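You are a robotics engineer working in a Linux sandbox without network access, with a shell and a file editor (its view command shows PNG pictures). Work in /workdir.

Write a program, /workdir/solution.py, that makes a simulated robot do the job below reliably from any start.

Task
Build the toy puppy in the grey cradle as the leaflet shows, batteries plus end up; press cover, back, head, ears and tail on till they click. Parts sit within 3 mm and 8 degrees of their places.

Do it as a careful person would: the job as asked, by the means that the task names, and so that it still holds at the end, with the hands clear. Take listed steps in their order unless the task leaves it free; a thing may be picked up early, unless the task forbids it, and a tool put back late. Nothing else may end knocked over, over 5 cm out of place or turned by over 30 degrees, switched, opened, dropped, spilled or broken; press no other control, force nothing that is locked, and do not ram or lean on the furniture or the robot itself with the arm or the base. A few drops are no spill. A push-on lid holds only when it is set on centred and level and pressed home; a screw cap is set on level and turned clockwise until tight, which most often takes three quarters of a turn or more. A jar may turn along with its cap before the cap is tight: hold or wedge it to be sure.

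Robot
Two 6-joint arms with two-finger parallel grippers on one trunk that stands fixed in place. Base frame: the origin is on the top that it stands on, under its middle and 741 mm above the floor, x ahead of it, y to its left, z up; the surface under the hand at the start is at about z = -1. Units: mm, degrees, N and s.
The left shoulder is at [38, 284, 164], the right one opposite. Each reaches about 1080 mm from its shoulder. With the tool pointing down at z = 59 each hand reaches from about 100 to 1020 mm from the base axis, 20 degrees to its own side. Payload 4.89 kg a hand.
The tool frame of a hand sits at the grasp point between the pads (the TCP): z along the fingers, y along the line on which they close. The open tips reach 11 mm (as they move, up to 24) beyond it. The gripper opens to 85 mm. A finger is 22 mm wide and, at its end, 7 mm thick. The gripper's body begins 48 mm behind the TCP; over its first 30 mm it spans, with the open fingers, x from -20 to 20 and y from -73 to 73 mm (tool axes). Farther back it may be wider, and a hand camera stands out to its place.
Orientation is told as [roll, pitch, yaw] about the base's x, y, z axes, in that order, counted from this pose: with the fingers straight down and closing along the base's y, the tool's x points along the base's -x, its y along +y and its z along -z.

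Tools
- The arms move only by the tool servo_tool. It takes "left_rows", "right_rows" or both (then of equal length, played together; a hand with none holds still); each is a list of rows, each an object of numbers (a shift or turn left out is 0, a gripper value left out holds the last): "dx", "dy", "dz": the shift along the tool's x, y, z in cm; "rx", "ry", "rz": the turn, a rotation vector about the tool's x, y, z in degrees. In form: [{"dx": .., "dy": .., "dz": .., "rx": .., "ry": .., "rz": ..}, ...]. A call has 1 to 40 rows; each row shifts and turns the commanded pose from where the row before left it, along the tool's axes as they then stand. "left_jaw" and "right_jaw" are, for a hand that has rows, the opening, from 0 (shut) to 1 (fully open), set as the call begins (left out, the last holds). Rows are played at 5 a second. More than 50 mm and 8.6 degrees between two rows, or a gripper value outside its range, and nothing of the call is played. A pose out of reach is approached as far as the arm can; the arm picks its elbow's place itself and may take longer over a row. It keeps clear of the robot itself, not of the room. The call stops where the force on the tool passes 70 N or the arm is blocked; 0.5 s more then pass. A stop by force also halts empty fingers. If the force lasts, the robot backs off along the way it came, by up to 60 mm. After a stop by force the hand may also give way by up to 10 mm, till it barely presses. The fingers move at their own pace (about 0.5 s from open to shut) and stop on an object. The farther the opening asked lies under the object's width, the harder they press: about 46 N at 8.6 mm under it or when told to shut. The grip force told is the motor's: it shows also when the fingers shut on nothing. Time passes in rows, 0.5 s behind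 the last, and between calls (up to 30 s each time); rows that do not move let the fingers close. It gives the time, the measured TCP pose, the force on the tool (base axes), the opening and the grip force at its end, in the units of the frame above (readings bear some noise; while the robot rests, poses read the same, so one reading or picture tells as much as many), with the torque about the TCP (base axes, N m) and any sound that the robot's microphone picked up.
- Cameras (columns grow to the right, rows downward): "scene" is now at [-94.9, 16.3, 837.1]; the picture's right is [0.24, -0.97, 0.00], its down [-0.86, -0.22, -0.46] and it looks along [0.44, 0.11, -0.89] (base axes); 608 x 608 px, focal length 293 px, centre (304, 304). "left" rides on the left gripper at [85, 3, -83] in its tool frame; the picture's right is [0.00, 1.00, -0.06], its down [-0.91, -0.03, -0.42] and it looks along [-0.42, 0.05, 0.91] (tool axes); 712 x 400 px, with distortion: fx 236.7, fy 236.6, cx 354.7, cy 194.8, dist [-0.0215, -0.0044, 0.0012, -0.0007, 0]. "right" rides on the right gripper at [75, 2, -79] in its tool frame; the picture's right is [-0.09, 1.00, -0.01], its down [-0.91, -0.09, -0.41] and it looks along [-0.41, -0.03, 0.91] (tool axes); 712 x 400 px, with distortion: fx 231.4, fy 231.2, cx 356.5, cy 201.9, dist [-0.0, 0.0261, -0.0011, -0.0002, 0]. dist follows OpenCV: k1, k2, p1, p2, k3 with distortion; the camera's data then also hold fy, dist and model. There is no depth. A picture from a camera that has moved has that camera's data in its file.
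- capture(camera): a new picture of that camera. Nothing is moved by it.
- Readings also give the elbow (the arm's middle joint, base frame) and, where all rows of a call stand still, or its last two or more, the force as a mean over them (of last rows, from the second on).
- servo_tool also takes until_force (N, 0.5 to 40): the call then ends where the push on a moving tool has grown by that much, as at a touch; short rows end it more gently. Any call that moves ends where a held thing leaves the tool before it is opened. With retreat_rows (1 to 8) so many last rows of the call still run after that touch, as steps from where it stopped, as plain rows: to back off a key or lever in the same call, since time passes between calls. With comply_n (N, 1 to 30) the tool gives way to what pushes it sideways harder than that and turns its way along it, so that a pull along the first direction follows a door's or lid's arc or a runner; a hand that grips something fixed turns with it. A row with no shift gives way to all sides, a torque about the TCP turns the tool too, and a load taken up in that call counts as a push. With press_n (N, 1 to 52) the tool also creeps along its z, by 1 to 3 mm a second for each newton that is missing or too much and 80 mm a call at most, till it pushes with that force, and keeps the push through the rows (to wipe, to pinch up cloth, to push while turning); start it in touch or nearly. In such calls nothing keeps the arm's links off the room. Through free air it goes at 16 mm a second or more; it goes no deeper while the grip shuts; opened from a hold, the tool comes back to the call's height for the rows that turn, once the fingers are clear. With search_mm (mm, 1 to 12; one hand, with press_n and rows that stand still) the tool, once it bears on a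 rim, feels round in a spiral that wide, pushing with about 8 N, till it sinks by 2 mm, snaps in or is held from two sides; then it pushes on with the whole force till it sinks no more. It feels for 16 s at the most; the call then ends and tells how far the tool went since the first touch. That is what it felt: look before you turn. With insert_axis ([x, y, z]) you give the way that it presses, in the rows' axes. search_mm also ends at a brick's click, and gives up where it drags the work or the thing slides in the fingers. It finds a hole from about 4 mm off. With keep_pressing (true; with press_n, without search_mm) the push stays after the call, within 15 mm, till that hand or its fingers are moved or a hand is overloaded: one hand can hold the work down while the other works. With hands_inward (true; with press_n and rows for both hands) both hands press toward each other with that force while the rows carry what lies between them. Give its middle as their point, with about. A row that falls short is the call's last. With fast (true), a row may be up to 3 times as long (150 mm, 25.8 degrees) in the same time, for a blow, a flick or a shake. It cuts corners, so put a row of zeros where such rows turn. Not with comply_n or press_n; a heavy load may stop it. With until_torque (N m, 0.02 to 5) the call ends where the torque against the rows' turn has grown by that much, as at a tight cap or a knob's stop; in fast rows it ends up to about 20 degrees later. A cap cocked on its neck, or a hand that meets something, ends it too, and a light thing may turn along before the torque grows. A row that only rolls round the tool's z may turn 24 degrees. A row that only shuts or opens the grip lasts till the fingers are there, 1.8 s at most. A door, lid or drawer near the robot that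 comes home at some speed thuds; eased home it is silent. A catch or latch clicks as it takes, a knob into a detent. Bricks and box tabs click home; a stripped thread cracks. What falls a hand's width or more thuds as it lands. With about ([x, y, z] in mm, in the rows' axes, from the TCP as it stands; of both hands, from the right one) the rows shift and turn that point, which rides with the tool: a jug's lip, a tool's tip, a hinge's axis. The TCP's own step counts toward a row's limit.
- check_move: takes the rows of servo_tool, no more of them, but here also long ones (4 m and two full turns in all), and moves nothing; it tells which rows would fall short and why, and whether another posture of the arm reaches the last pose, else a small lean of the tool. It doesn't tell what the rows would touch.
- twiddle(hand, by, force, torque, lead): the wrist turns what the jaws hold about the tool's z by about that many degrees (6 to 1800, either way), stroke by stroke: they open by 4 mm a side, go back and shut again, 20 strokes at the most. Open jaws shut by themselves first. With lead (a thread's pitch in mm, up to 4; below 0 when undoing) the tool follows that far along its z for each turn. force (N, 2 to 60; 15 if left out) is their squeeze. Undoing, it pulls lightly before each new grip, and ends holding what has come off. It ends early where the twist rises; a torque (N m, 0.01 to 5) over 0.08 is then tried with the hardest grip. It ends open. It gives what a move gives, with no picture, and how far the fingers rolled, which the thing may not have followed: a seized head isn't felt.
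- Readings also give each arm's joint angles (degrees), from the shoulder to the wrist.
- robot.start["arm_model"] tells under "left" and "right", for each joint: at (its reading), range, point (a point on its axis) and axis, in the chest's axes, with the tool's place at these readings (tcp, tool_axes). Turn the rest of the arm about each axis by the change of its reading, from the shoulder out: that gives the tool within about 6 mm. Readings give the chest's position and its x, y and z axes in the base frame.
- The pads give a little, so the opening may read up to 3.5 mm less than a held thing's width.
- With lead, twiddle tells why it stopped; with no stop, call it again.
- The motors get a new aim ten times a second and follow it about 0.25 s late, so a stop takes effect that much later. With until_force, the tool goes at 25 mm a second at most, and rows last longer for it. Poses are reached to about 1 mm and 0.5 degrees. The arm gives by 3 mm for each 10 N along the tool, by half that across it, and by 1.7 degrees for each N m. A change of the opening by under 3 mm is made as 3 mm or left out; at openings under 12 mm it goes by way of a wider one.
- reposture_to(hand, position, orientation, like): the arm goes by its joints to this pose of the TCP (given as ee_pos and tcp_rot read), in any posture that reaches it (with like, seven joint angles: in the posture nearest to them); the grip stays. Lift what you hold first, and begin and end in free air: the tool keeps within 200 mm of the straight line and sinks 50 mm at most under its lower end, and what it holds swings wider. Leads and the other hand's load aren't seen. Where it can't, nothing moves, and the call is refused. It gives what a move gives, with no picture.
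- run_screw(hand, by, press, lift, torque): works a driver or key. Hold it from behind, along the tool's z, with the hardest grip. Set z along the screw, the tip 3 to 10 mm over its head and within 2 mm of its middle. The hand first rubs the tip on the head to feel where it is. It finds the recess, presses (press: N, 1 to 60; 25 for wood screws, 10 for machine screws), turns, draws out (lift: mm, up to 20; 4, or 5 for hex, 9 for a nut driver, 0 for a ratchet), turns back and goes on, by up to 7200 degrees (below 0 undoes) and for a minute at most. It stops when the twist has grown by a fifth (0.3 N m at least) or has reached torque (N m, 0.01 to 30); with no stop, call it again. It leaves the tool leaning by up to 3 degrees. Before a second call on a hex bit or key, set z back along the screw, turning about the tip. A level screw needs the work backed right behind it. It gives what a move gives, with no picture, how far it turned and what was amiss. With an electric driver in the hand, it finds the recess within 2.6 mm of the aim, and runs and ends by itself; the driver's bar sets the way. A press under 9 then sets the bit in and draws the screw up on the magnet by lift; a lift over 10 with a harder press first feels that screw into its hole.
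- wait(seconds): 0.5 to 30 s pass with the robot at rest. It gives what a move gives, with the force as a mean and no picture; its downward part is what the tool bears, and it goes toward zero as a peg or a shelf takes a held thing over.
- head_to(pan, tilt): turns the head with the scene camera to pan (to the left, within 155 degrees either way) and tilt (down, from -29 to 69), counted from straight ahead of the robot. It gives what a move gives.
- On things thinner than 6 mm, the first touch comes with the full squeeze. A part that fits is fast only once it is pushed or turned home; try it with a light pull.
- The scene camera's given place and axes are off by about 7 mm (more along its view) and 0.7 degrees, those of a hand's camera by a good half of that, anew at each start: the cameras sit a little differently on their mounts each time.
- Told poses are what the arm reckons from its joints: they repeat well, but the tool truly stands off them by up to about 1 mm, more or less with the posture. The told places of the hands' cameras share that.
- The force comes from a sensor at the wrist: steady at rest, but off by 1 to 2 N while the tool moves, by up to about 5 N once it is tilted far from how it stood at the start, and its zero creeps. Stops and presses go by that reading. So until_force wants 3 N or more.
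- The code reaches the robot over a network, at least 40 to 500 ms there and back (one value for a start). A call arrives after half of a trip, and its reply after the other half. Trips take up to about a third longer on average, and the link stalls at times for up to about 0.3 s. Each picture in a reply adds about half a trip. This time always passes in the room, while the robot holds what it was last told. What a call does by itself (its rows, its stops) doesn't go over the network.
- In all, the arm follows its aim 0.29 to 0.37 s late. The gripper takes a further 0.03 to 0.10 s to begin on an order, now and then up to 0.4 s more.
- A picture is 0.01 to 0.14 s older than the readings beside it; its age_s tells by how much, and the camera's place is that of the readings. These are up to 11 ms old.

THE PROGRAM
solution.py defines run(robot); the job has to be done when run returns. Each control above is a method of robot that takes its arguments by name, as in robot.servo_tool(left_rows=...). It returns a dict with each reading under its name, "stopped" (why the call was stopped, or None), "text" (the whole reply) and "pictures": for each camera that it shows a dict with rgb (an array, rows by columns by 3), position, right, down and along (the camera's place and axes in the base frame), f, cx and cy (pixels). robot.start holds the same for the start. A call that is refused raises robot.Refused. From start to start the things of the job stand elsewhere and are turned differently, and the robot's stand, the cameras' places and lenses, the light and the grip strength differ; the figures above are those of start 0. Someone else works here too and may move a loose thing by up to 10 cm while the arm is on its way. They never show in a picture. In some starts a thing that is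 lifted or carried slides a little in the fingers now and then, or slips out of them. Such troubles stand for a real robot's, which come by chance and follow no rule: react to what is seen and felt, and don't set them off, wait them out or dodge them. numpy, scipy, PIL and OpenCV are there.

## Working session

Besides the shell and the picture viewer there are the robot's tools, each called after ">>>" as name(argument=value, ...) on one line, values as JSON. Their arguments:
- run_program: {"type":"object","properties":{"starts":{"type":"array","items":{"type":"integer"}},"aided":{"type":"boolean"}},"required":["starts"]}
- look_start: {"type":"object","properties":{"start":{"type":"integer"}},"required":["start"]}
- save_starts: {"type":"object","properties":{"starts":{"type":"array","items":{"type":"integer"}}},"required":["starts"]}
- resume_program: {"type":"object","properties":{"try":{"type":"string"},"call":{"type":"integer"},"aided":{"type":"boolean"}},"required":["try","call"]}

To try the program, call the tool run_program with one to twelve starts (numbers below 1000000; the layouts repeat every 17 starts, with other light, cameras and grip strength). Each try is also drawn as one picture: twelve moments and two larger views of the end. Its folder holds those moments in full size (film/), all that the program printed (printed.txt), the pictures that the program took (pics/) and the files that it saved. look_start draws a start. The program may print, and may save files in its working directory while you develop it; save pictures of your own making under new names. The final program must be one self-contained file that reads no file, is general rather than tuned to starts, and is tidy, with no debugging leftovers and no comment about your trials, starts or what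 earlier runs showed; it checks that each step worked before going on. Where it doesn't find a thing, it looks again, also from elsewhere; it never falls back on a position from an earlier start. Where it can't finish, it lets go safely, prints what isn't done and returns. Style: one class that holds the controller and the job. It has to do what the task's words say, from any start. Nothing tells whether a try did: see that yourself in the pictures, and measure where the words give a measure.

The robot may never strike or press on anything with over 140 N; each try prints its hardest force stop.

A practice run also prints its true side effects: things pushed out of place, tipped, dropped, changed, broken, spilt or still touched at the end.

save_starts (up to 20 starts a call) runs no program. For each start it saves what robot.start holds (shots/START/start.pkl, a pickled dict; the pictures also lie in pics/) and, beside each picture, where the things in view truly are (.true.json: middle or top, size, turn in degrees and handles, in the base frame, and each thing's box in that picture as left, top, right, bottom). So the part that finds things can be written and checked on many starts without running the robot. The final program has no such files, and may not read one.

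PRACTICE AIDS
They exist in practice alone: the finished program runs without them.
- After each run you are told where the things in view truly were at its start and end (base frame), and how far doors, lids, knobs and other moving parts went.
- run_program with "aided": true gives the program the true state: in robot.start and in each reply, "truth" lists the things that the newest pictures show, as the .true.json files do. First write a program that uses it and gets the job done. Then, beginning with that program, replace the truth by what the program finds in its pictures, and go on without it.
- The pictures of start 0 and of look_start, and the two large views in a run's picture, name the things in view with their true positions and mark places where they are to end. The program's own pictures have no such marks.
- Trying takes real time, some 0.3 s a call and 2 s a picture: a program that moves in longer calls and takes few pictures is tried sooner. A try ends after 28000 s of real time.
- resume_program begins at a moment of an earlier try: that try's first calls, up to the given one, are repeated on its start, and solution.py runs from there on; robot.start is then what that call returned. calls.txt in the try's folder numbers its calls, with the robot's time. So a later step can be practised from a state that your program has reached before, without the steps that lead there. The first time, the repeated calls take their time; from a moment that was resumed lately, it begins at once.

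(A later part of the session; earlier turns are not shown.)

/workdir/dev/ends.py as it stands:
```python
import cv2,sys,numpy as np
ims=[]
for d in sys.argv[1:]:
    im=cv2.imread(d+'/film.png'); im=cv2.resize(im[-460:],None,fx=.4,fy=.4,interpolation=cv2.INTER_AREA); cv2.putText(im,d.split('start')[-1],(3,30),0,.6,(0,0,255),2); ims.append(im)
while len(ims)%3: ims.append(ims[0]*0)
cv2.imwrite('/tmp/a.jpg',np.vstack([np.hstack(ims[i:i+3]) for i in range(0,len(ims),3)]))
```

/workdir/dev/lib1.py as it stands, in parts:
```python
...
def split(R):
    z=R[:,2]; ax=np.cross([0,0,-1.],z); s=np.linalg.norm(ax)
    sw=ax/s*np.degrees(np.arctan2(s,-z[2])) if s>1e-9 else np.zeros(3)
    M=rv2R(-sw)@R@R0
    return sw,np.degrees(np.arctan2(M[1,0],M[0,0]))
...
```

>>> run_program(starts=[3035,3036,3037,3038,3039,3040,3041,3042,3043,3044,3045,3046])

```text
start 3035: the program ran to its end; ended at 1075 s after 466 calls; force stops 0; side effects: none; picture: runs/055_start3035/film.png
truly, at the start (base frame, mm): belly shell middle [262.0, 311.0, 21.0], turned 102.0 degrees; tested gearbox middle [361.0, 249.0, 38.0], turned -128.0 degrees; green battery middle [425.0, -113.0, 25.0], turned 135.0 degrees; green battery middle [419.0, -164.0, 25.0], turned -140.0 degrees; left leg middle [345.0, -115.0, 37.0], turned 142.0 degrees; left leg middle [325.0, -218.0, 37.0], turned 69.0 degrees; right leg middle [247.0, -152.0, 37.0], turned -139.0 degrees; right leg middle [228.0, -219.0, 37.0], turned 131.0 degrees; red collar middle [423.0, -307.0, 6.0], turned -89.0 degrees; battery cover middle [445.0, -234.0, 11.0], turned -144.0 degrees; back shell middle [411.0, 352.0, 41.0], turned 107.0 degrees; puppy head middle [316.0, 420.0, 26.0], turned 172.0 degrees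; brown ear middle [214.0, -284.0, 16.0], turned -165.0 degrees; brown ear middle [312.0, -260.0, 16.0], turned 7.0 degrees; puppy tail middle [364.0, -265.0, 24.0], turned 52.0 degrees; puppy leaflet middle [608.0, -94.0, 121.0], turned -85.0 degrees
truly, at the end (base frame, mm): belly shell middle [300.0, 26.0, 61.0], turned -88.0 degrees; left leg middle [269.0, -20.0, 41.0], turned -88.0 degrees; left leg middle [266.0, 77.0, 41.0], turned -89.0 degrees; right leg middle [330.0, 79.0, 41.0], turned -88.0 degrees; right leg middle [333.0, -18.0, 41.0], turned -88.0 degrees; back shell middle [300.0, 26.0, 110.0], turned -88.0 degrees; puppy head middle [298.0, 88.0, 162.0], turned -87.0 degrees; brown ear middle [310.0, 75.0, 193.0], turned -87.0 degrees; brown ear middle [286.0, 74.0, 193.0], turned -87.0 degrees; puppy tail middle [302.0, -33.0, 150.0], turned -88.0 degrees; body tray middle [340.0, 327.0, 4.0], turned -69.0 degrees
The puppy is built.

start 3036: the program ran to its end; ended at 1250 s after 484 calls; force stops 0; side effects: none; picture: runs/055_start3036/film.png
truly, at the start (base frame, mm): belly shell middle [149.0, 191.0, 18.0], turned 90.0 degrees; tested gearbox middle [247.0, 161.0, 38.0], turned -144.0 degrees; green battery middle [459.0, -337.0, 23.0], turned -142.0 degrees; green battery middle [423.0, -380.0, 23.0], turned -106.0 degrees; left leg middle [352.0, -384.0, 37.0], turned -102.0 degrees; left leg middle [228.0, -358.0, 37.0], turned 144.0 degrees; right leg middle [378.0, -307.0, 37.0], turned -79.0 degrees; right leg middle [281.0, -292.0, 37.0], turned -86.0 degrees; red collar middle [364.0, -501.0, 1.0], turned 17.0 degrees; battery cover middle [418.0, -438.0, 7.0], turned 99.0 degrees; back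 shell middle [337.0, 202.0, 41.0], turned 103.0 degrees; puppy head middle [243.0, 294.0, 24.0], turned -154.0 degrees; brown ear middle [209.0, -429.0, 12.0], turned 9.0 degrees; brown ear middle [254.0, -458.0, 12.0], turned 6.0 degrees; puppy tail middle [323.0, -460.0, 21.0], turned -69.0 degrees; puppy leaflet middle [632.0, -135.0, 129.0], turned -90.0 degrees
truly, at the end (base frame, mm): belly shell middle [310.0, -82.0, 66.0], turned -89.0 degrees; left leg middle [272.0, -23.0, 42.0], turned -89.0 degrees; left leg middle [274.0, -135.0, 42.0], turned -89.0 degrees; right leg middle [346.0, -21.0, 42.0], turned -89.0 degrees; right leg middle [349.0, -133.0, 42.0], turned -88.0 degrees; red collar middle [308.0, -23.0, 148.0], turned 9.0 degrees; back shell middle [310.0, -82.0, 121.0], turned -89.0 degrees; puppy head middle [309.0, -11.0, 181.0], turned -89.0 degrees; brown ear middle [323.0, -26.0, 218.0], turned -88.0 degrees; brown ear middle [295.0, -26.0, 218.0], turned -91.0 degrees; puppy tail middle [311.0, -150.0, 168.0], turned -90.0 degrees; limb tray middle [328.0, -397.0, -2.0], turned -114.0 degrees
The puppy is built.

start 3037: the program ran to its end; ended at 1210 s after 472 calls; force stops 0; side effects: none; picture: runs/055_start3037/film.png
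truly, at the start (base frame, mm): belly shell middle [233.0, 258.0, 18.0], turned 96.0 degrees; tested gearbox middle [305.0, 186.0, 36.0], turned -166.0 degrees; green battery middle [431.0, -182.0, 23.0], turned 83.0 degrees; green battery middle [403.0, -237.0, 23.0], turned -136.0 degrees; left leg middle [334.0, -271.0, 35.0], turned -162.0 degrees; left leg middle [338.0, -223.0, 35.0], turned 107.0 degrees; right leg middle [261.0, -220.0, 35.0], turned -69.0 degrees; right leg middle [249.0, -305.0, 35.0], turned -96.0 degrees; red collar middle [412.0, -384.0, 4.0], turned -176.0 degrees; battery cover middle [399.0, -304.0, 8.0], turned 41.0 degrees; back shell middle [388.0, 237.0, 39.0], turned 75.0 degrees; puppy head middle [315.0, 299.0, 23.0], turned -123.0 degrees; brown ear middle [231.0, -375.0, 13.0], turned -44.0 degrees; brown ear middle [321.0, -338.0, 13.0], turned -37.0 degrees; puppy tail middle [364.0, -369.0, 21.0], turned -100.0 degrees; puppy leaflet middle [616.0, 85.0, 134.0], turned -83.0 degrees
truly, at the end (base frame, mm): belly shell middle [311.0, -6.0, 59.0], turned -84.0 degrees; left leg middle [273.0, 42.0, 39.0], turned -84.0 degrees; left leg middle [284.0, -56.0, 39.0], turned -84.0 degrees; right leg middle [338.0, 50.0, 39.0], turned -83.0 degrees; right leg middle [349.0, -48.0, 39.0], turned -82.0 degrees; red collar middle [305.0, 45.0, 132.0], turned -93.0 degrees; back shell middle [311.0, -6.0, 108.0], turned -83.0 degrees; puppy head middle [304.0, 56.0, 161.0], turned -83.0 degrees; brown ear middle [318.0, 44.0, 193.0], turned 96.0 degrees; brown ear middle [294.0, 41.0, 193.0], turned 96.0 degrees; puppy tail middle [318.0, -66.0, 149.0], turned -83.0 degrees
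collar: it is no longer where it was; trying again
The puppy is built.

start 3038: the program ran to its end; ended at 1193 s after 516 calls; force stops 0; side effects: none; picture: runs/055_start3038/film.png
truly, at the start (base frame, mm): belly shell middle [265.0, 405.0, 20.0], turned -133.0 degrees; tested gearbox middle [313.0, 321.0, 37.0], turned -26.0 degrees; green battery middle [385.0, -170.0, 24.0], turned 89.0 degrees; green battery middle [384.0, -221.0, 24.0], turned -38.0 degrees; left leg middle [284.0, -175.0, 36.0], turned -26.0 degrees; left leg middle [174.0, -242.0, 37.0], turned 124.0 degrees; right leg middle [205.0, -167.0, 36.0], turned -78.0 degrees; right leg middle [252.0, -247.0, 36.0], turned 6.0 degrees; red collar middle [338.0, -357.0, 5.0], turned 138.0 degrees; battery cover middle [370.0, -292.0, 10.0], turned -32.0 degrees; back shell middle [403.0, 325.0, 40.0], turned 63.0 degrees; puppy head middle [370.0, 420.0, 25.0], turned -118.0 degrees; puppy tail middle [278.0, -317.0, 23.0], turned 32.0 degrees; body tray middle [331.0, 361.0, 3.0], turned -124.0 degrees
truly, at the end (base frame, mm): belly shell middle [306.0, 64.0, 60.0], turned -95.0 degrees; left leg middle [278.0, 119.0, 40.0], turned -94.0 degrees; left leg middle [271.0, 22.0, 40.0], turned -95.0 degrees; right leg middle [335.0, 17.0, 40.0], turned -94.0 degrees; right leg middle [343.0, 114.0, 40.0], turned -95.0 degrees; red collar middle [310.0, 116.0, 132.0], turned 64.0 degrees; back shell middle [306.0, 64.0, 108.0], turned -95.0 degrees; puppy head middle [312.0, 126.0, 161.0], turned -95.0 degrees; brown ear middle [324.0, 111.0, 192.0], turned -95.0 degrees; brown ear middle [299.0, 113.0, 193.0], turned -95.0 degrees; puppy tail middle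 [301.0, 6.0, 149.0], turned -96.0 degrees; body tray middle [331.0, 361.0, 3.0], turned -124.0 degrees
The puppy is built.

start 3039: the program ran to its end; ended at 1966 s after 759 calls; force stops 0; side effects: none; picture: runs/055_start3039/film.png
truly, at the start (base frame, mm): belly shell middle [224.0, 330.0, 21.0], turned 89.0 degrees; tested gearbox middle [298.0, 278.0, 40.0], turned -10.0 degrees; green battery middle [369.0, -148.0, 25.0], turned 179.0 degrees; green battery middle [368.0, -192.0, 25.0], turned -143.0 degrees; left leg middle [282.0, -171.0, 39.0], turned 87.0 degrees; left leg middle [194.0, -281.0, 39.0], turned 46.0 degrees; right leg middle [185.0, -192.0, 39.0], turned 98.0 degrees; right leg middle [286.0, -263.0, 39.0], turned 37.0 degrees; red collar middle [384.0, -366.0, 5.0], turned 156.0 degrees; battery cover middle [371.0, -252.0, 10.0], turned -168.0 degrees; back shell middle [409.0, 315.0, 43.0], turned 87.0 degrees; puppy head middle [326.0, 380.0, 26.0], turned -15.0 degrees; brown ear middle [246.0, -338.0, 15.0], turned 34.0 degrees; puppy tail middle [316.0, -353.0, 24.0], turned 134.0 degrees; puppy leaflet middle [642.0, -73.0, 118.0], turned -98.0 degrees
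truly, at the end (base frame, mm): belly shell middle [335.0, 17.0, 66.0], turned -91.0 degrees; left leg middle [299.0, 75.0, 43.0], turned -91.0 degrees; left leg middle [299.0, -32.0, 43.0], turned -91.0 degrees; right leg middle [370.0, -33.0, 43.0], turned -90.0 degrees; right leg middle [371.0, 74.0, 43.0], turned -90.0 degrees; back shell middle [335.0, 17.0, 119.0], turned -91.0 degrees; puppy head middle [336.0, 85.0, 176.0], turned -91.0 degrees; brown ear middle [323.0, 70.0, 212.0], turned -90.0 degrees; brown ear middle [349.0, 69.0, 211.0], turned 89.0 degrees; puppy tail middle [334.0, -48.0, 164.0], turned -90.0 degrees; body tray middle [310.0, 325.0, 2.0], turned -93.0 degrees
ear: it does not sit on its seat; trying again
ear: there is no way to grip it; trying again
ear: the fingers did not close on it as they should; trying again
ear: the fingers did not close on it as they should; trying again
ear: the fingers did not close on it as they should; trying again
The puppy is built.

start 3040: the program ran to its end; ended at 1156 s after 480 calls; force stops 0; side effects: none; picture: runs/055_start3040/film.png
truly, at the start (base frame, mm): belly shell middle [211.0, 245.0, 15.0], turned -83.0 degrees; tested gearbox middle [292.0, 225.0, 34.0], turned -158.0 degrees; green battery middle [399.0, -275.0, 20.0], turned 124.0 degrees; green battery middle [443.0, -298.0, 20.0], turned 9.0 degrees; left leg middle [261.0, -352.0, 33.0], turned -69.0 degrees; left leg middle [343.0, -289.0, 33.0], turned -132.0 degrees; right leg middle [297.0, -410.0, 33.0], turned 138.0 degrees; right leg middle [339.0, -368.0, 33.0], turned 178.0 degrees; red collar middle [474.0, -396.0, -1.0], turned 58.0 degrees; battery cover middle [445.0, -356.0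, 4.0], turned -50.0 degrees; back shell middle [370.0, 278.0, 37.0], turned 96.0 degrees; puppy head middle [284.0, 345.0, 21.0], turned 93.0 degrees; brown ear middle [308.0, -500.0, 9.0], turned 167.0 degrees; brown ear middle [357.0, -428.0, 9.0], turned 117.0 degrees; puppy tail middle [413.0, -427.0, 18.0], turned 92.0 degrees; puppy leaflet middle [641.0, -137.0, 116.0], turned -89.0 degrees
truly, at the end (base frame, mm): belly shell middle [309.0, -73.0, 60.0], turned -85.0 degrees; left leg middle [279.0, -126.0, 38.0], turned -85.0 degrees; left leg middle [269.0, -20.0, 38.0], turned -85.0 degrees; right leg middle [340.0, -14.0, 38.0], turned -85.0 degrees; right leg middle [350.0, -119.0, 38.0], turned -84.0 degrees; red collar middle [305.0, -17.0, 138.0], turned 53.0 degrees; back shell middle [309.0, -73.0, 113.0], turned -85.0 degrees; puppy head middle [304.0, -6.0, 170.0], turned -85.0 degrees; brown ear middle [319.0, -19.0, 205.0], turned 95.0 degrees; brown ear middle [292.0, -21.0, 205.0], turned -87.0 degrees; puppy tail middle [315.0, -138.0, 157.0], turned -86.0 degrees; limb tray middle [369.0, -376.0, -3.0], turned -63.0 degrees
The puppy is built.

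start 3041: the program ran to its end; ended at 1075 s after 479 calls; force stops 0; side effects: none; picture: runs/055_start3041/film.png
truly, at the start (base frame, mm): belly shell middle [226.0, -414.0, 19.0], turned 89.0 degrees; tested gearbox middle [300.0, -454.0, 38.0], turned 11.0 degrees; green battery middle [393.0, 280.0, 24.0], turned -43.0 degrees; green battery middle [365.0, 213.0, 24.0], turned 143.0 degrees; left leg middle [272.0, 280.0, 37.0], turned -179.0 degrees; left leg middle [280.0, 209.0, 37.0], turned 118.0 degrees; right leg middle [200.0, 298.0, 37.0], turned -101.0 degrees; right leg middle [176.0, 190.0, 37.0], turned -135.0 degrees; red collar middle [374.0, 79.0, 3.0], turned -125.0 degrees; battery cover middle [360.0, 138.0, 8.0], turned 57.0 degrees; back shell middle [389.0, -386.0, 41.0], turned 81.0 degrees; puppy head middle [317.0, -309.0, 25.0], turned 158.0 degrees; brown ear middle [212.0, 119.0, 13.0], turned 129.0 degrees; puppy tail middle [301.0, 121.0, 22.0], turned -178.0 degrees; puppy leaflet middle [582.0, -182.0, 119.0], turned -84.0 degrees
truly, at the end (base frame, mm): belly shell middle [287.0, -124.0, 63.0], turned -89.0 degrees; left leg middle [252.0, -69.0, 41.0], turned -89.0 degrees; left leg middle [253.0, -173.0, 41.0], turned -89.0 degrees; right leg middle [323.0, -173.0, 41.0], turned -89.0 degrees; right leg middle [321.0, -68.0, 41.0], turned -89.0 degrees; red collar middle [286.0, -69.0, 140.0], turned 45.0 degrees; back shell middle [287.0, -124.0, 115.0], turned -89.0 degrees; puppy head middle [286.0, -58.0, 171.0], turned -89.0 degrees; brown ear middle [300.0, -72.0, 205.0], turned -86.0 degrees; brown ear middle [274.0, -73.0, 206.0], turned -90.0 degrees; puppy tail middle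 [288.0, -188.0, 159.0], turned -90.0 degrees; body tray middle [308.0, -408.0, 1.0], turned -91.0 degrees
cover: it is no longer where it was; trying again
The puppy is built.

start 3042: the program ran to its end; ended at 1086 s after 461 calls; force stops 0; side effects: none; picture: runs/055_start3042/film.png
truly, at the start (base frame, mm): belly shell middle [226.0, 416.0, 24.0], turned -79.0 degrees; tested gearbox middle [313.0, 373.0, 44.0], turned 12.0 degrees; green battery middle [322.0, -103.0, 29.0], turned 66.0 degrees; green battery middle [352.0, -120.0, 29.0], turned -57.0 degrees; left leg middle [174.0, -86.0, 43.0], turned 45.0 degrees; left leg middle [259.0, -83.0, 43.0], turned 84.0 degrees; right leg middle [162.0, -185.0, 43.0], turned 175.0 degrees; right leg middle [225.0, -177.0, 43.0], turned -129.0 degrees; red collar middle [345.0, -271.0, 7.0], turned 76.0 degrees; battery cover middle [355.0, -192.0, 13.0], turned -136.0 degrees; back shell middle [371.0, 480.0, 47.0], turned 106.0 degrees; puppy head middle [287.0, 507.0, 30.0], turned 115.0 degrees; brown ear middle [157.0, -263.0, 18.0], turned -12.0 degrees; brown ear middle [207.0, -223.0, 18.0], turned -80.0 degrees; puppy tail middle [271.0, -232.0, 27.0], turned 58.0 degrees; puppy leaflet middle [593.0, 49.0, 127.0], turned -81.0 degrees
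truly, at the end (base frame, mm): belly shell middle [292.0, 123.0, 71.0], turned -88.0 degrees; left leg middle [252.0, 180.0, 48.0], turned -86.0 degrees; left leg middle [257.0, 69.0, 48.0], turned -88.0 degrees; right leg middle [326.0, 184.0, 48.0], turned -87.0 degrees; right leg middle [332.0, 73.0, 48.0], turned -86.0 degrees; red collar middle [289.0, 181.0, 153.0], turned -73.0 degrees; back shell middle [292.0, 123.0, 126.0], turned -88.0 degrees; puppy head middle [289.0, 193.0, 186.0], turned -87.0 degrees; brown ear middle [304.0, 179.0, 222.0], turned -86.0 degrees; brown ear middle [276.0, 178.0, 222.0], turned -87.0 degrees; puppy tail middle [295.0, 55.0, 173.0], turned -89.0 degrees; body tray middle [304.0, 443.0, 4.0], turned -71.0 degrees
The puppy is built.

start 3043: the program ran to its end; ended at 1049 s after 456 calls; force stops 0; side effects: none; picture: runs/055_start3043/film.png
truly, at the start (base frame, mm): belly shell middle [232.0, 371.0, 23.0], turned -77.0 degrees; tested gearbox middle [334.0, 317.0, 41.0], turned 19.0 degrees; green battery middle [435.0, -95.0, 27.0], turned 139.0 degrees; green battery middle [464.0, -125.0, 27.0], turned -83.0 degrees; left leg middle [285.0, -132.0, 40.0], turned 111.0 degrees; left leg middle [295.0, -203.0, 40.0], turned 118.0 degrees; right leg middle [348.0, -90.0, 40.0], turned 12.0 degrees; right leg middle [363.0, -178.0, 40.0], turned -113.0 degrees; red collar middle [442.0, -252.0, 8.0], turned 98.0 degrees; battery cover middle [432.0, -200.0, 13.0], turned 13.0 degrees; back shell middle [394.0, 412.0, 44.0], turned 112.0 degrees; puppy head middle [289.0, 448.0, 28.0], turned -28.0 degrees; brown ear middle [286.0, -241.0, 18.0], turned -28.0 degrees; brown ear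 middle [331.0, -273.0, 18.0], turned -121.0 degrees; puppy tail middle [377.0, -268.0, 26.0], turned 137.0 degrees; puppy leaflet middle [636.0, 19.0, 127.0], turned -92.0 degrees
truly, at the end (base frame, mm): belly shell middle [304.0, 79.0, 66.0], turned -91.0 degrees; left leg middle [269.0, 33.0, 44.0], turned -92.0 degrees; left leg middle [271.0, 134.0, 44.0], turned -92.0 degrees; right leg middle [336.0, 31.0, 44.0], turned -91.0 degrees; right leg middle [339.0, 131.0, 44.0], turned -92.0 degrees; red collar middle [305.0, 132.0, 139.0], turned -111.0 degrees; back shell middle [304.0, 79.0, 115.0], turned -91.0 degrees; puppy head middle [305.0, 143.0, 169.0], turned -91.0 degrees; brown ear middle [318.0, 129.0, 202.0], turned 87.0 degrees; brown ear middle [293.0, 129.0, 202.0], turned 88.0 degrees; puppy tail middle [302.0, 18.0, 157.0], turned -91.0 degrees; body tray middle [319.0, 375.0, 6.0], turned -70.0 degrees
The puppy is built.

start 3044: the program ran to its end; ended at 1049 s after 479 calls; force stops 0; side effects: none; picture: runs/055_start3044/film.png
truly, at the start (base frame, mm): belly shell middle [315.0, 422.0, 18.0], turned 58.0 degrees; tested gearbox middle [356.0, 340.0, 38.0], turned 169.0 degrees; green battery middle [360.0, -125.0, 23.0], turned 165.0 degrees; green battery middle [348.0, -183.0, 23.0], turned -156.0 degrees; left leg middle [308.0, -260.0, 37.0], turned -135.0 degrees; left leg middle [246.0, -320.0, 37.0], turned 14.0 degrees; right leg middle [266.0, -213.0, 37.0], turned -23.0 degrees; right leg middle [204.0, -250.0, 37.0], turned 124.0 degrees; red collar middle [469.0, -262.0, 1.0], turned 176.0 degrees; battery cover middle [387.0, -205.0, 6.0], turned -102.0 degrees; back shell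 middle [452.0, 329.0, 41.0], turned 54.0 degrees; puppy head middle [437.0, 431.0, 24.0], turned -153.0 degrees; brown ear middle [301.0, -392.0, 12.0], turned 79.0 degrees; brown ear middle [372.0, -341.0, 12.0], turned 34.0 degrees; puppy tail middle [380.0, -292.0, 21.0], turned -118.0 degrees; puppy leaflet middle [660.0, 32.0, 119.0], turned -101.0 degrees
truly, at the end (base frame, mm): belly shell middle [331.0, 66.0, 66.0], turned -96.0 degrees; left leg middle [300.0, 129.0, 42.0], turned -95.0 degrees; left leg middle [289.0, 17.0, 42.0], turned -96.0 degrees; right leg middle [363.0, 9.0, 42.0], turned -96.0 degrees; right leg middle [375.0, 121.0, 42.0], turned -96.0 degrees; red collar middle [337.0, 125.0, 149.0], turned 153.0 degrees; back shell middle [331.0, 66.0, 122.0], turned -96.0 degrees; puppy head middle [339.0, 137.0, 182.0], turned -96.0 degrees; brown ear middle [352.0, 120.0, 219.0], turned 84.0 degrees; brown ear middle [324.0, 123.0, 219.0], turned -94.0 degrees; puppy tail middle [324.0, -2.0, 169.0], turned -95.0 degrees; body tray middle [383.0, 376.0, -2.0], turned -124.0 degrees
The puppy is built.

start 3045: the program ran to its end; ended at 1114 s after 495 calls; force stops 0; side effects: none; picture: runs/055_start3045/film.png
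truly, at the start (base frame, mm): belly shell middle [217.0, 340.0, 15.0], turned 90.0 degrees; tested gearbox middle [311.0, 245.0, 34.0], turned 3.0 degrees; green battery middle [444.0, -174.0, 19.0], turned 83.0 degrees; green battery middle [447.0, -212.0, 19.0], turned 99.0 degrees; left leg middle [234.0, -211.0, 33.0], turned 142.0 degrees; left leg middle [271.0, -279.0, 33.0], turned -2.0 degrees; right leg middle [319.0, -197.0, 33.0], turned -179.0 degrees; right leg middle [322.0, -281.0, 33.0], turned -168.0 degrees; red collar middle [429.0, -348.0, 0.0], turned -133.0 degrees; battery cover middle [440.0, -279.0, 5.0], turned -67.0 degrees; back shell middle [384.0, 331.0, 36.0], turned 79.0 degrees; puppy head middle [303.0, 408.0, 20.0], turned 115.0 degrees; brown ear middle [286.0, -347.0, 9.0], turned -91.0 degrees; puppy tail middle [380.0, -364.0, 18.0], turned -22.0 degrees; puppy leaflet middle [632.0, 5.0, 132.0], turned -79.0 degrees; limb tray middle [340.0, -284.0, -3.0], turned -86.0 degrees
truly, at the end (base frame, mm): belly shell middle [322.0, 23.0, 58.0], turned -84.0 degrees; left leg middle [282.0, 74.0, 36.0], turned -83.0 degrees; left leg middle [294.0, -28.0, 37.0], turned -83.0 degrees; right leg middle [361.0, -21.0, 37.0], turned -83.0 degrees; back shell middle [322.0, 23.0, 109.0], turned -84.0 degrees; puppy head middle [315.0, 88.0, 164.0], turned -84.0 degrees; brown ear middle [329.0, 75.0, 197.0], turned 96.0 degrees; brown ear middle [304.0, 72.0, 197.0], turned -83.0 degrees; puppy tail middle [329.0, -39.0, 152.0], turned -84.0 degrees; body tray middle [310.0, 324.0, -3.0], turned -91.0 degrees
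The puppy is built.

start 3046: the program ran to its end; ended at 1048 s after 457 calls; force stops 0; side effects: none; picture: runs/055_start3046/film.png
truly, at the start (base frame, mm): belly shell middle [278.0, 450.0, 23.0], turned 82.0 degrees; tested gearbox middle [337.0, 361.0, 42.0], turned -19.0 degrees; green battery middle [387.0, -126.0, 28.0], turned -164.0 degrees; green battery middle [374.0, -167.0, 28.0], turned 42.0 degrees; left leg middle [302.0, -225.0, 41.0], turned -179.0 degrees; left leg middle [243.0, -231.0, 41.0], turned 42.0 degrees; right leg middle [298.0, -152.0, 41.0], turned 151.0 degrees; right leg middle [206.0, -171.0, 41.0], turned 49.0 degrees; red collar middle [407.0, -295.0, 8.0], turned 78.0 degrees; battery cover middle [394.0, -235.0, 13.0], turned 131.0 degrees; back shell middle [427.0, 384.0, 44.0], turned -103.0 degrees; puppy head middle [357.0, 466.0, 29.0], turned -66.0 degrees; brown ear middle [203.0, -305.0, 18.0], turned 72.0 degrees; brown ear middle [249.0, -282.0, 18.0], turned 135.0 degrees; puppy tail middle [319.0, -310.0, 26.0], turned 73.0 degrees; body tray middle [344.0, 413.0, 5.0], turned -109.0 degrees
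truly, at the end (base frame, mm): belly shell middle [334.0, 110.0, 67.0], turned -92.0 degrees; left leg middle [301.0, 167.0, 45.0], turned -92.0 degrees; left leg middle [298.0, 64.0, 45.0], turned -92.0 degrees; right leg middle [366.0, 61.0, 45.0], turned -92.0 degrees; right leg middle [370.0, 164.0, 45.0], turned -92.0 degrees; red collar middle [335.0, 165.0, 143.0], turned 83.0 degrees; back shell middle [334.0, 110.0, 118.0], turned -92.0 degrees; puppy head middle [336.0, 175.0, 173.0], turned -91.0 degrees; brown ear middle [349.0, 161.0, 207.0], turned 88.0 degrees; brown ear middle [324.0, 161.0, 207.0], turned 90.0 degrees; puppy tail middle [332.0, 48.0, 161.0], turned -92.0 degrees; body tray middle [344.0, 413.0, 5.0], turned -109.0 degrees
The puppy is built.
```

```bash
cd /workdir; python3 dev/ends.py runs/055_*; ls runs/055_start3039/pics | grep png | awk 'NR>135' | tr '\n' ' '; echo; awk 'NR>420 && NR<560' runs/055_start3039/calls.txt | awk '{printf "%s:%s:%s ", $1,$2,substr($4,1,3)}'
```

```text
502_left.png 504_left.png 508_right.png 511_right.png 516_right.png 518_right.png 520_right.png 522_left.png 534_left.png 535_right.png 539_left.png 541_left.png 543_left.png 545_left.png 548_right.png 550_right.png 552_right.png 554_right.png 557_right.png 559_right.png 561_right.png 563_right.png 566_right.png 568_right.png 570_right.png 572_right.png 575_right.png 577_right.png 580_right.png 582_right.png 584_right.png 587_right.png 592_right.png 594_right.png 602_left.png 604_left.png 606_left.png 608_left.png 613_right.png 616_right.png 624_left.png 626_left.png 628_left.png 630_left.png 635_right.png 638_right.png 646_left.png 648_left.png 650_left.png 652_left.png 654_left.png 657_left.png 662_left.png 664_right.png 668_left.png 676_left.png 678_left.png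 680_left.png 682_left.png 686_right.png 689_right.png 698_left.png 700_left.png 702_left.png 704_left.png 706_left.png 709_left.png 714_left.png 716_left.png 724_right.png 726_right.png 728_right.png 730_right.png 733_right.png 736_right.png 741_right.png 743_right.png 751_left.png 753_left.png 755_left.png 757_left.png 761_right.png 764_right.png 769_right.png 774_right.png 782_left.png 784_left.png 786_left.png 788_left.png 790_left.png 793_left.png 798_left.png 801_left.png 803_left.png 805_right.png 817_left.png 818_right.png 
421:1018.2:ser 422:1020.7:ser 423:1023.2:ser 424:1025.6:ser 425:1028.1:ser 426:1030.6:ser 427:1033.1:ser 428:1035.5:ser 429:1038.0:ser 430:1040.5:ser 431:1043.0:ser 432:1045.4:ser 433:1047.9:ser 434:1050.4:ser 435:1052.0:ser 436:1053.9:ser 437:1055.4:ser 438:1055.6:cap 439:1056.0:cap 440:1062.9:ser 441:1067.1:ser 442:1070.5:ser 443:1073.0:ser 444:1074.9:ser 445:1076.5:ser 446:1082.8:ser 447:1087.6:ser 448:1087.8:cap 449:1092.2:ser 450:1092.5:cap 451:1095.3:ser 452:1095.5:cap 453:1100.4:ser 454:1100.6:cap 455:1115.0:ser 456:1119.1:ser 457:1119.3:cap 458:1121.2:ser 459:1124.1:ser 460:1124.3:cap 461:1125.9:ser 462:1127.8:ser 463:1129.3:ser 464:1130.9:ser 465:1131.2:cap 466:1137.6:ser 467:1137.8:cap 468:1140.3:ser 469:1140.5:cap 470:1146.2:ser 471:1146.4:cap 472:1149.2:ser 473:1151.3:ser 474:1152.4:ser 475:1155.0:ser 476:1157.5:ser 477:1160.0:ser 478:1162.4:ser 479:1164.9:ser 480:1166.2:ser 481:1168.2:ser 482:1169.7:ser 483:1169.9:cap 484:1170.3:cap 485:1175.9:ser 486:1181.2:ser 487:1181.5:cap 488:1186.3:ser 489:1186.5:cap 490:1189.3:ser 491:1189.5:cap 492:1194.3:ser 493:1194.6:cap 494:1216.3:ser 495:1221.0:ser 496:1221.2:cap 497:1226.0:ser 498:1226.3:cap 499:1229.1:ser 500:1229.4:cap 501:1234.2:ser 502:1234.5:cap 503:1255.1:ser 504:1255.3:cap 505:1262.0:ser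 506:1262.2:cap 507:1266.2:ser 508:1266.5:cap 509:1269.7:ser 510:1270.0:cap 511:1283.3:ser 512:1285.8:ser 513:1286.0:cap 514:1290.0:ser 515:1290.3:cap 516:1293.1:ser 517:1293.3:cap 518:1298.2:ser 519:1298.4:cap 520:1307.9:ser 521:1314.4:ser 522:1314.6:cap 523:1319.5:ser 524:1319.7:cap 525:1322.5:ser 526:1322.8:cap 527:1327.6:ser 528:1327.8:cap 529:1335.3:ser 530:1335.5:cap 531:1337.3:ser 532:1339.4:ser 533:1339.6:cap 534:1341.2:ser 535:1343.1:ser 536:1344.6:ser 537:1345.9:ser 538:1346.2:cap 539:1355.4:ser 540:1355.7:cap 541:1358.0:ser 542:1361.0:ser 543:1362.3:ser 544:1363.7:ser 545:1365.0:ser 546:1371.3:ser 547:1377.0:ser 548:1377.3:cap 549:1382.1:ser 550:1382.4:cap 551:1385.2:ser 552:1385.5:cap 553:1390.3:ser 554:1390.5:cap 555:1398.8:ser 556:1405.7:ser 557:1412.1:ser 558:1412.3:cap 559:1413.5:ser 
```

View /tmp/a.jpg

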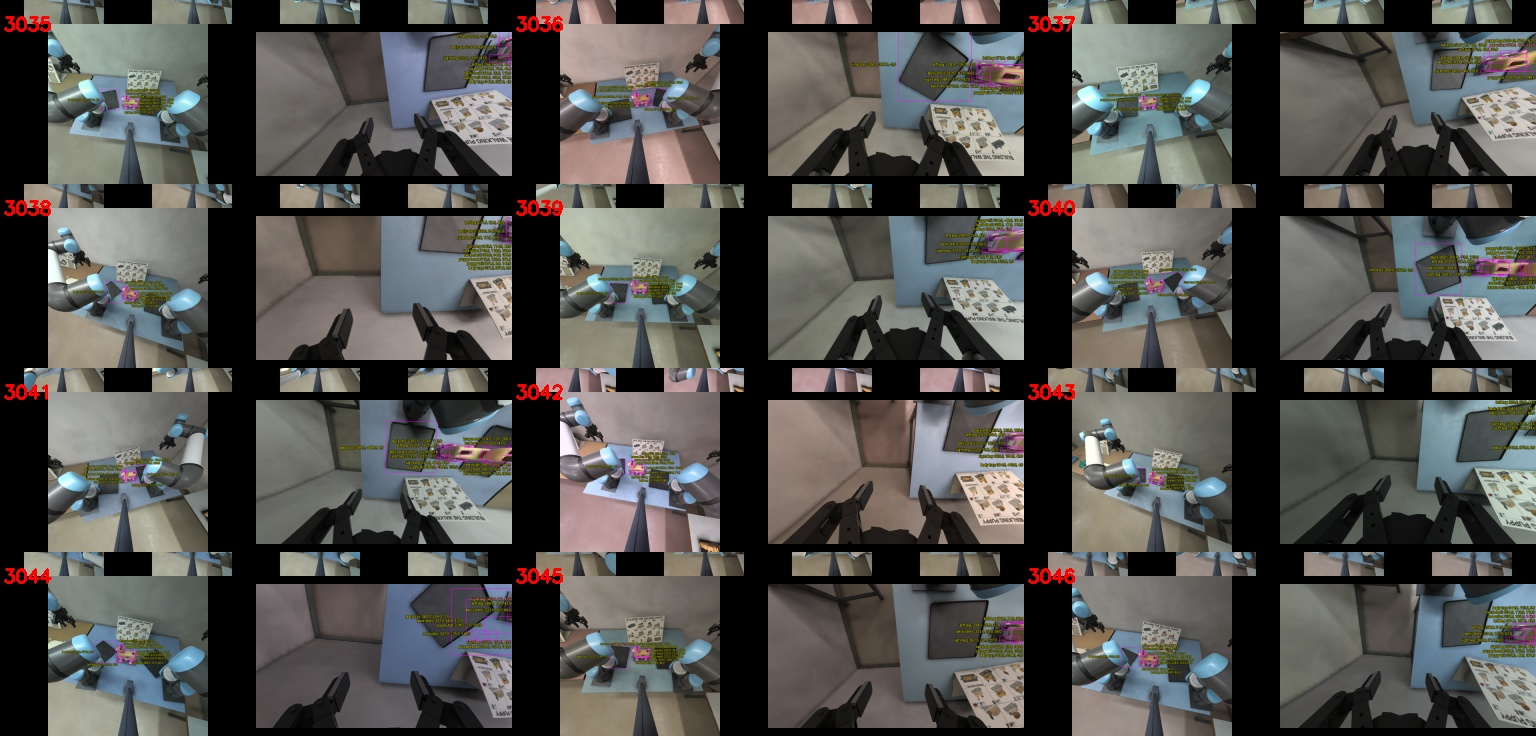

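```bash
cd /workdir && awk 'NR>385 && NR<=440' runs/055_start3039/calls.txt | awk '{printf "%s:%s:%s ", $1,$2,substr($4,1,3)}'; echo; python3 - <<'P'
import glob,cv2,numpy as np
d='runs/055_start3039/'
pics=sorted(glob.glob(d+'pics/*.png'))[3:]
caps=[int(l.split()[0]) for l in open(d+'calls.txt') if 'capture' in l]
print(len(pics),len(caps))
m=dict(zip(caps,pics))
sel=[c for c in caps if 395<=c<=490]
print([(c,m[c][-14:]) for c in sel])
P
```

```text
386:938.4:cap 387:945.9:ser 388:946.1:cap 389:948.7:ser 390:951.3:ser 391:953.8:ser 392:956.2:ser 393:958.7:ser 394:961.2:ser 395:963.6:ser 396:966.1:ser 397:967.4:ser 398:969.7:ser 399:970.9:ser 400:971.2:cap 401:971.5:cap 402:977.9:ser 403:983.0:ser 404:983.3:cap 405:985.2:ser 406:987.8:ser 407:988.1:cap 408:989.7:ser 409:991.3:ser 410:992.8:ser 411:994.1:ser 412:994.3:cap 413:1000.4:ser 414:1000.6:cap 415:1003.0:ser 416:1003.3:cap 417:1010.7:ser 418:1011.0:cap 419:1013.3:ser 420:1015.8:ser 421:1018.2:ser 422:1020.7:ser 423:1023.2:ser 424:1025.6:ser 425:1028.1:ser 426:1030.6:ser 427:1033.1:ser 428:1035.5:ser 429:1038.0:ser 430:1040.5:ser 431:1043.0:ser 432:1045.4:ser 433:1047.9:ser 434:1050.4:ser 435:1052.0:ser 436:1053.9:ser 437:1055.4:ser 438:1055.6:cap 439:1056.0:cap 440:1062.9:ser 
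229 229
[(400, 's/448_left.png'), (401, '/449_right.png'), (404, '/452_right.png'), (407, '/455_right.png'), (412, '/460_right.png'), (414, '/463_right.png'), (416, '/465_right.png'), (418, 's/467_left.png'), (438, 's/488_left.png'), (439, '/489_right.png'), (448, 's/498_left.png'), (450, 's/500_left.png'), (452, 's/502_left.png'), (454, 's/504_left.png'), (457, '/508_right.png'), (460, '/511_right.png'), (465, '/516_right.png'), (467, '/518_right.png'), (469, '/520_right.png'), (471, 's/522_left.png'), (483, 's/534_left.png'), (484, '/535_right.png'), (487, 's/539_left.png'), (489, 's/541_left.png')]
```

```bash
cd /workdir && python3 - <<'P'
import cv2,numpy as np
d='runs/055_start3039/pics/'
n=['465_right','467_left','489_right','488_left','520_right','522_left','535_right','534_left']
im=[cv2.imread(d+x+'.png') for x in n]
im=[cv2.resize(i[60:330,116:596],(712,400),interpolation=cv2.INTER_CUBIC) for i in im]
for i,x in zip(im,n): cv2.putText(i,x,(5,20),0,.6,(0,0,255),2)
rows=[np.hstack(im[i:i+2]) for i in range(0,8,2)]
cv2.imwrite('/tmp/a.jpg',np.vstack(rows),[1,85])
P
```

```text
(no output)
```

View /tmp/a.jpg

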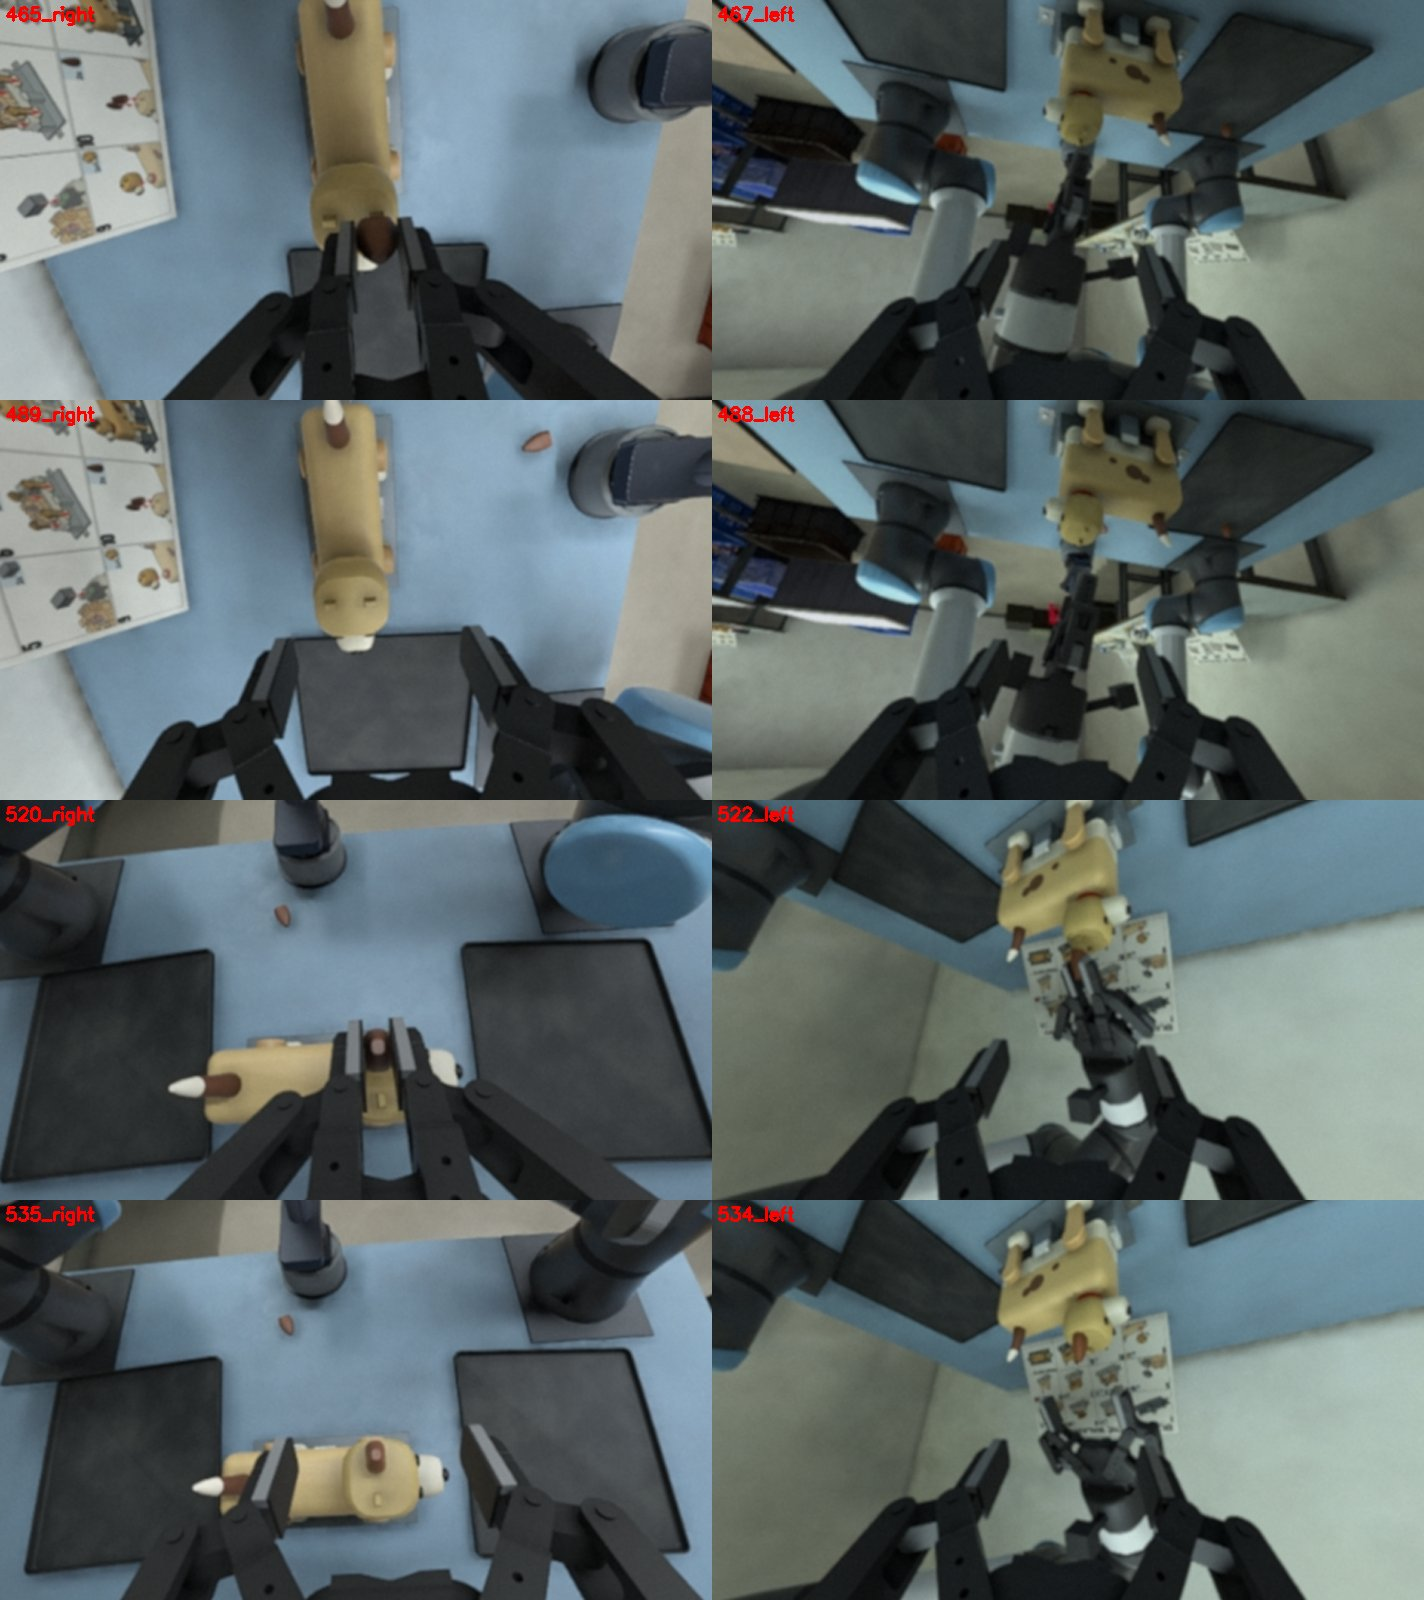

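```bash
cd /workdir && bash dev/mk.sh dev/x1.py && cat dev/x1.py | head -150; grep -n "ear" dev/src/b_models.py dev/src/g_parts.py dev/src/o_planning.py | head -30
```

```text
def run(robot):
    make(robot).run()
dev/src/b_models.py:103:def gearbox_solids():
dev/src/b_models.py:174:def ear_solids():
dev/src/b_models.py:182:    'cradle': cradle_solids(), 'belly': belly_solids(), 'gearbox': gearbox_solids(),
dev/src/b_models.py:185:    'collar': collar_solids(), 'head': head_solids(), 'ear': ear_solids()}
dev/src/b_models.py:205:    under = np.searchsorted(areas, (np.arange(count) + 0.5) / count * areas[-1])
dev/src/b_models.py:214:    """The kit's meshes, each with its bulk: the points that a hand has to keep clear of."""
dev/src/b_models.py:218:        mesh.bulk = np.vstack([mesh.cloud, block.cloud if name == 'gearbox' else mesh.corners])
dev/src/g_parts.py:6:    """Where the pads may bear on a part and how far the tips then reach past; the first are the best."""
dev/src/g_parts.py:38:    'gearbox': kind(360, 37, 0.2,
dev/src/g_parts.py:63:    'ear': kind(180, 7, 0.23,
dev/src/g_parts.py:69:    ('belly', 'cradle', (0, 0, RAIL)), ('gearbox', 'belly', (17.4, -2, 4.8)),
dev/src/g_parts.py:75:    ('head', 'back', (55, 0, 72)), ('ear', 'head', (-3, 13, 44.9)), ('ear', 'head', (-3, -13, 44.9)))]
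dev/src/g_parts.py:93:    """Whether the slightly opened hand stays clear of the part that it is to hold."""
dev/src/o_planning.py:81:        around, above = clearance_map(obstacles), clearance_map(obstacles[obstacles[:, 2] > self.table + 35])
dev/src/o_planning.py:125:        near = KDTree(carry(part.pose, part.mesh.cloud))
dev/src/o_planning.py:126:        gaps = [near.query(carry(thing.pose, thing.mesh.cloud))[0].min() for thing in self.loose]
dev/src/o_planning.py:142:    def clear_above(self, tool, boxes):
dev/src/o_planning.py:143:        """The lowest pose straight above a pose at which the boxes are clear of everything."""
```

>>> run_program(starts=[3039])

```text
start 3039: the program ran to its end; ended at 1235 s after 531 calls; force stops 0; side effects: none; picture: runs/056_start3039/film.png
truly, at the start (base frame, mm): belly shell middle [224.0, 330.0, 21.0], turned 89.0 degrees; tested gearbox middle [298.0, 278.0, 40.0], turned -10.0 degrees; green battery middle [369.0, -148.0, 25.0], turned 179.0 degrees; green battery middle [368.0, -192.0, 25.0], turned -143.0 degrees; left leg middle [282.0, -171.0, 39.0], turned 87.0 degrees; left leg middle [194.0, -281.0, 39.0], turned 46.0 degrees; right leg middle [185.0, -192.0, 39.0], turned 98.0 degrees; right leg middle [286.0, -263.0, 39.0], turned 37.0 degrees; red collar middle [384.0, -366.0, 5.0], turned 156.0 degrees; battery cover middle [371.0, -252.0, 10.0], turned -168.0 degrees; back shell middle [409.0, 315.0, 43.0], turned 87.0 degrees; puppy head middle [326.0, 380.0, 26.0], turned -15.0 degrees; brown ear middle [246.0, -338.0, 15.0], turned 34.0 degrees; puppy tail middle [316.0, -353.0, 24.0], turned 134.0 degrees; puppy leaflet middle [642.0, -73.0, 118.0], turned -98.0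 degrees
truly, at the end (base frame, mm): belly shell middle [335.0, 17.0, 66.0], turned -91.0 degrees; left leg middle [300.0, 75.0, 43.0], turned -90.0 degrees; left leg middle [298.0, -32.0, 43.0], turned -91.0 degrees; right leg middle [369.0, -33.0, 43.0], turned -91.0 degrees; right leg middle [371.0, 73.0, 43.0], turned -91.0 degrees; red collar middle [336.0, 74.0, 144.0], turned 65.0 degrees; back shell middle [335.0, 17.0, 119.0], turned -91.0 degrees; puppy head middle [337.0, 85.0, 176.0], turned -92.0 degrees; brown ear middle [350.0, 70.0, 211.0], turned -90.0 degrees; brown ear middle [323.0, 71.0, 211.0], turned -92.0 degrees; puppy tail middle [333.0, -48.0, 164.0], turned -91.0 degrees; body tray middle [310.0, 325.0, 2.0], turned -93.0 degrees
The puppy is built.
```

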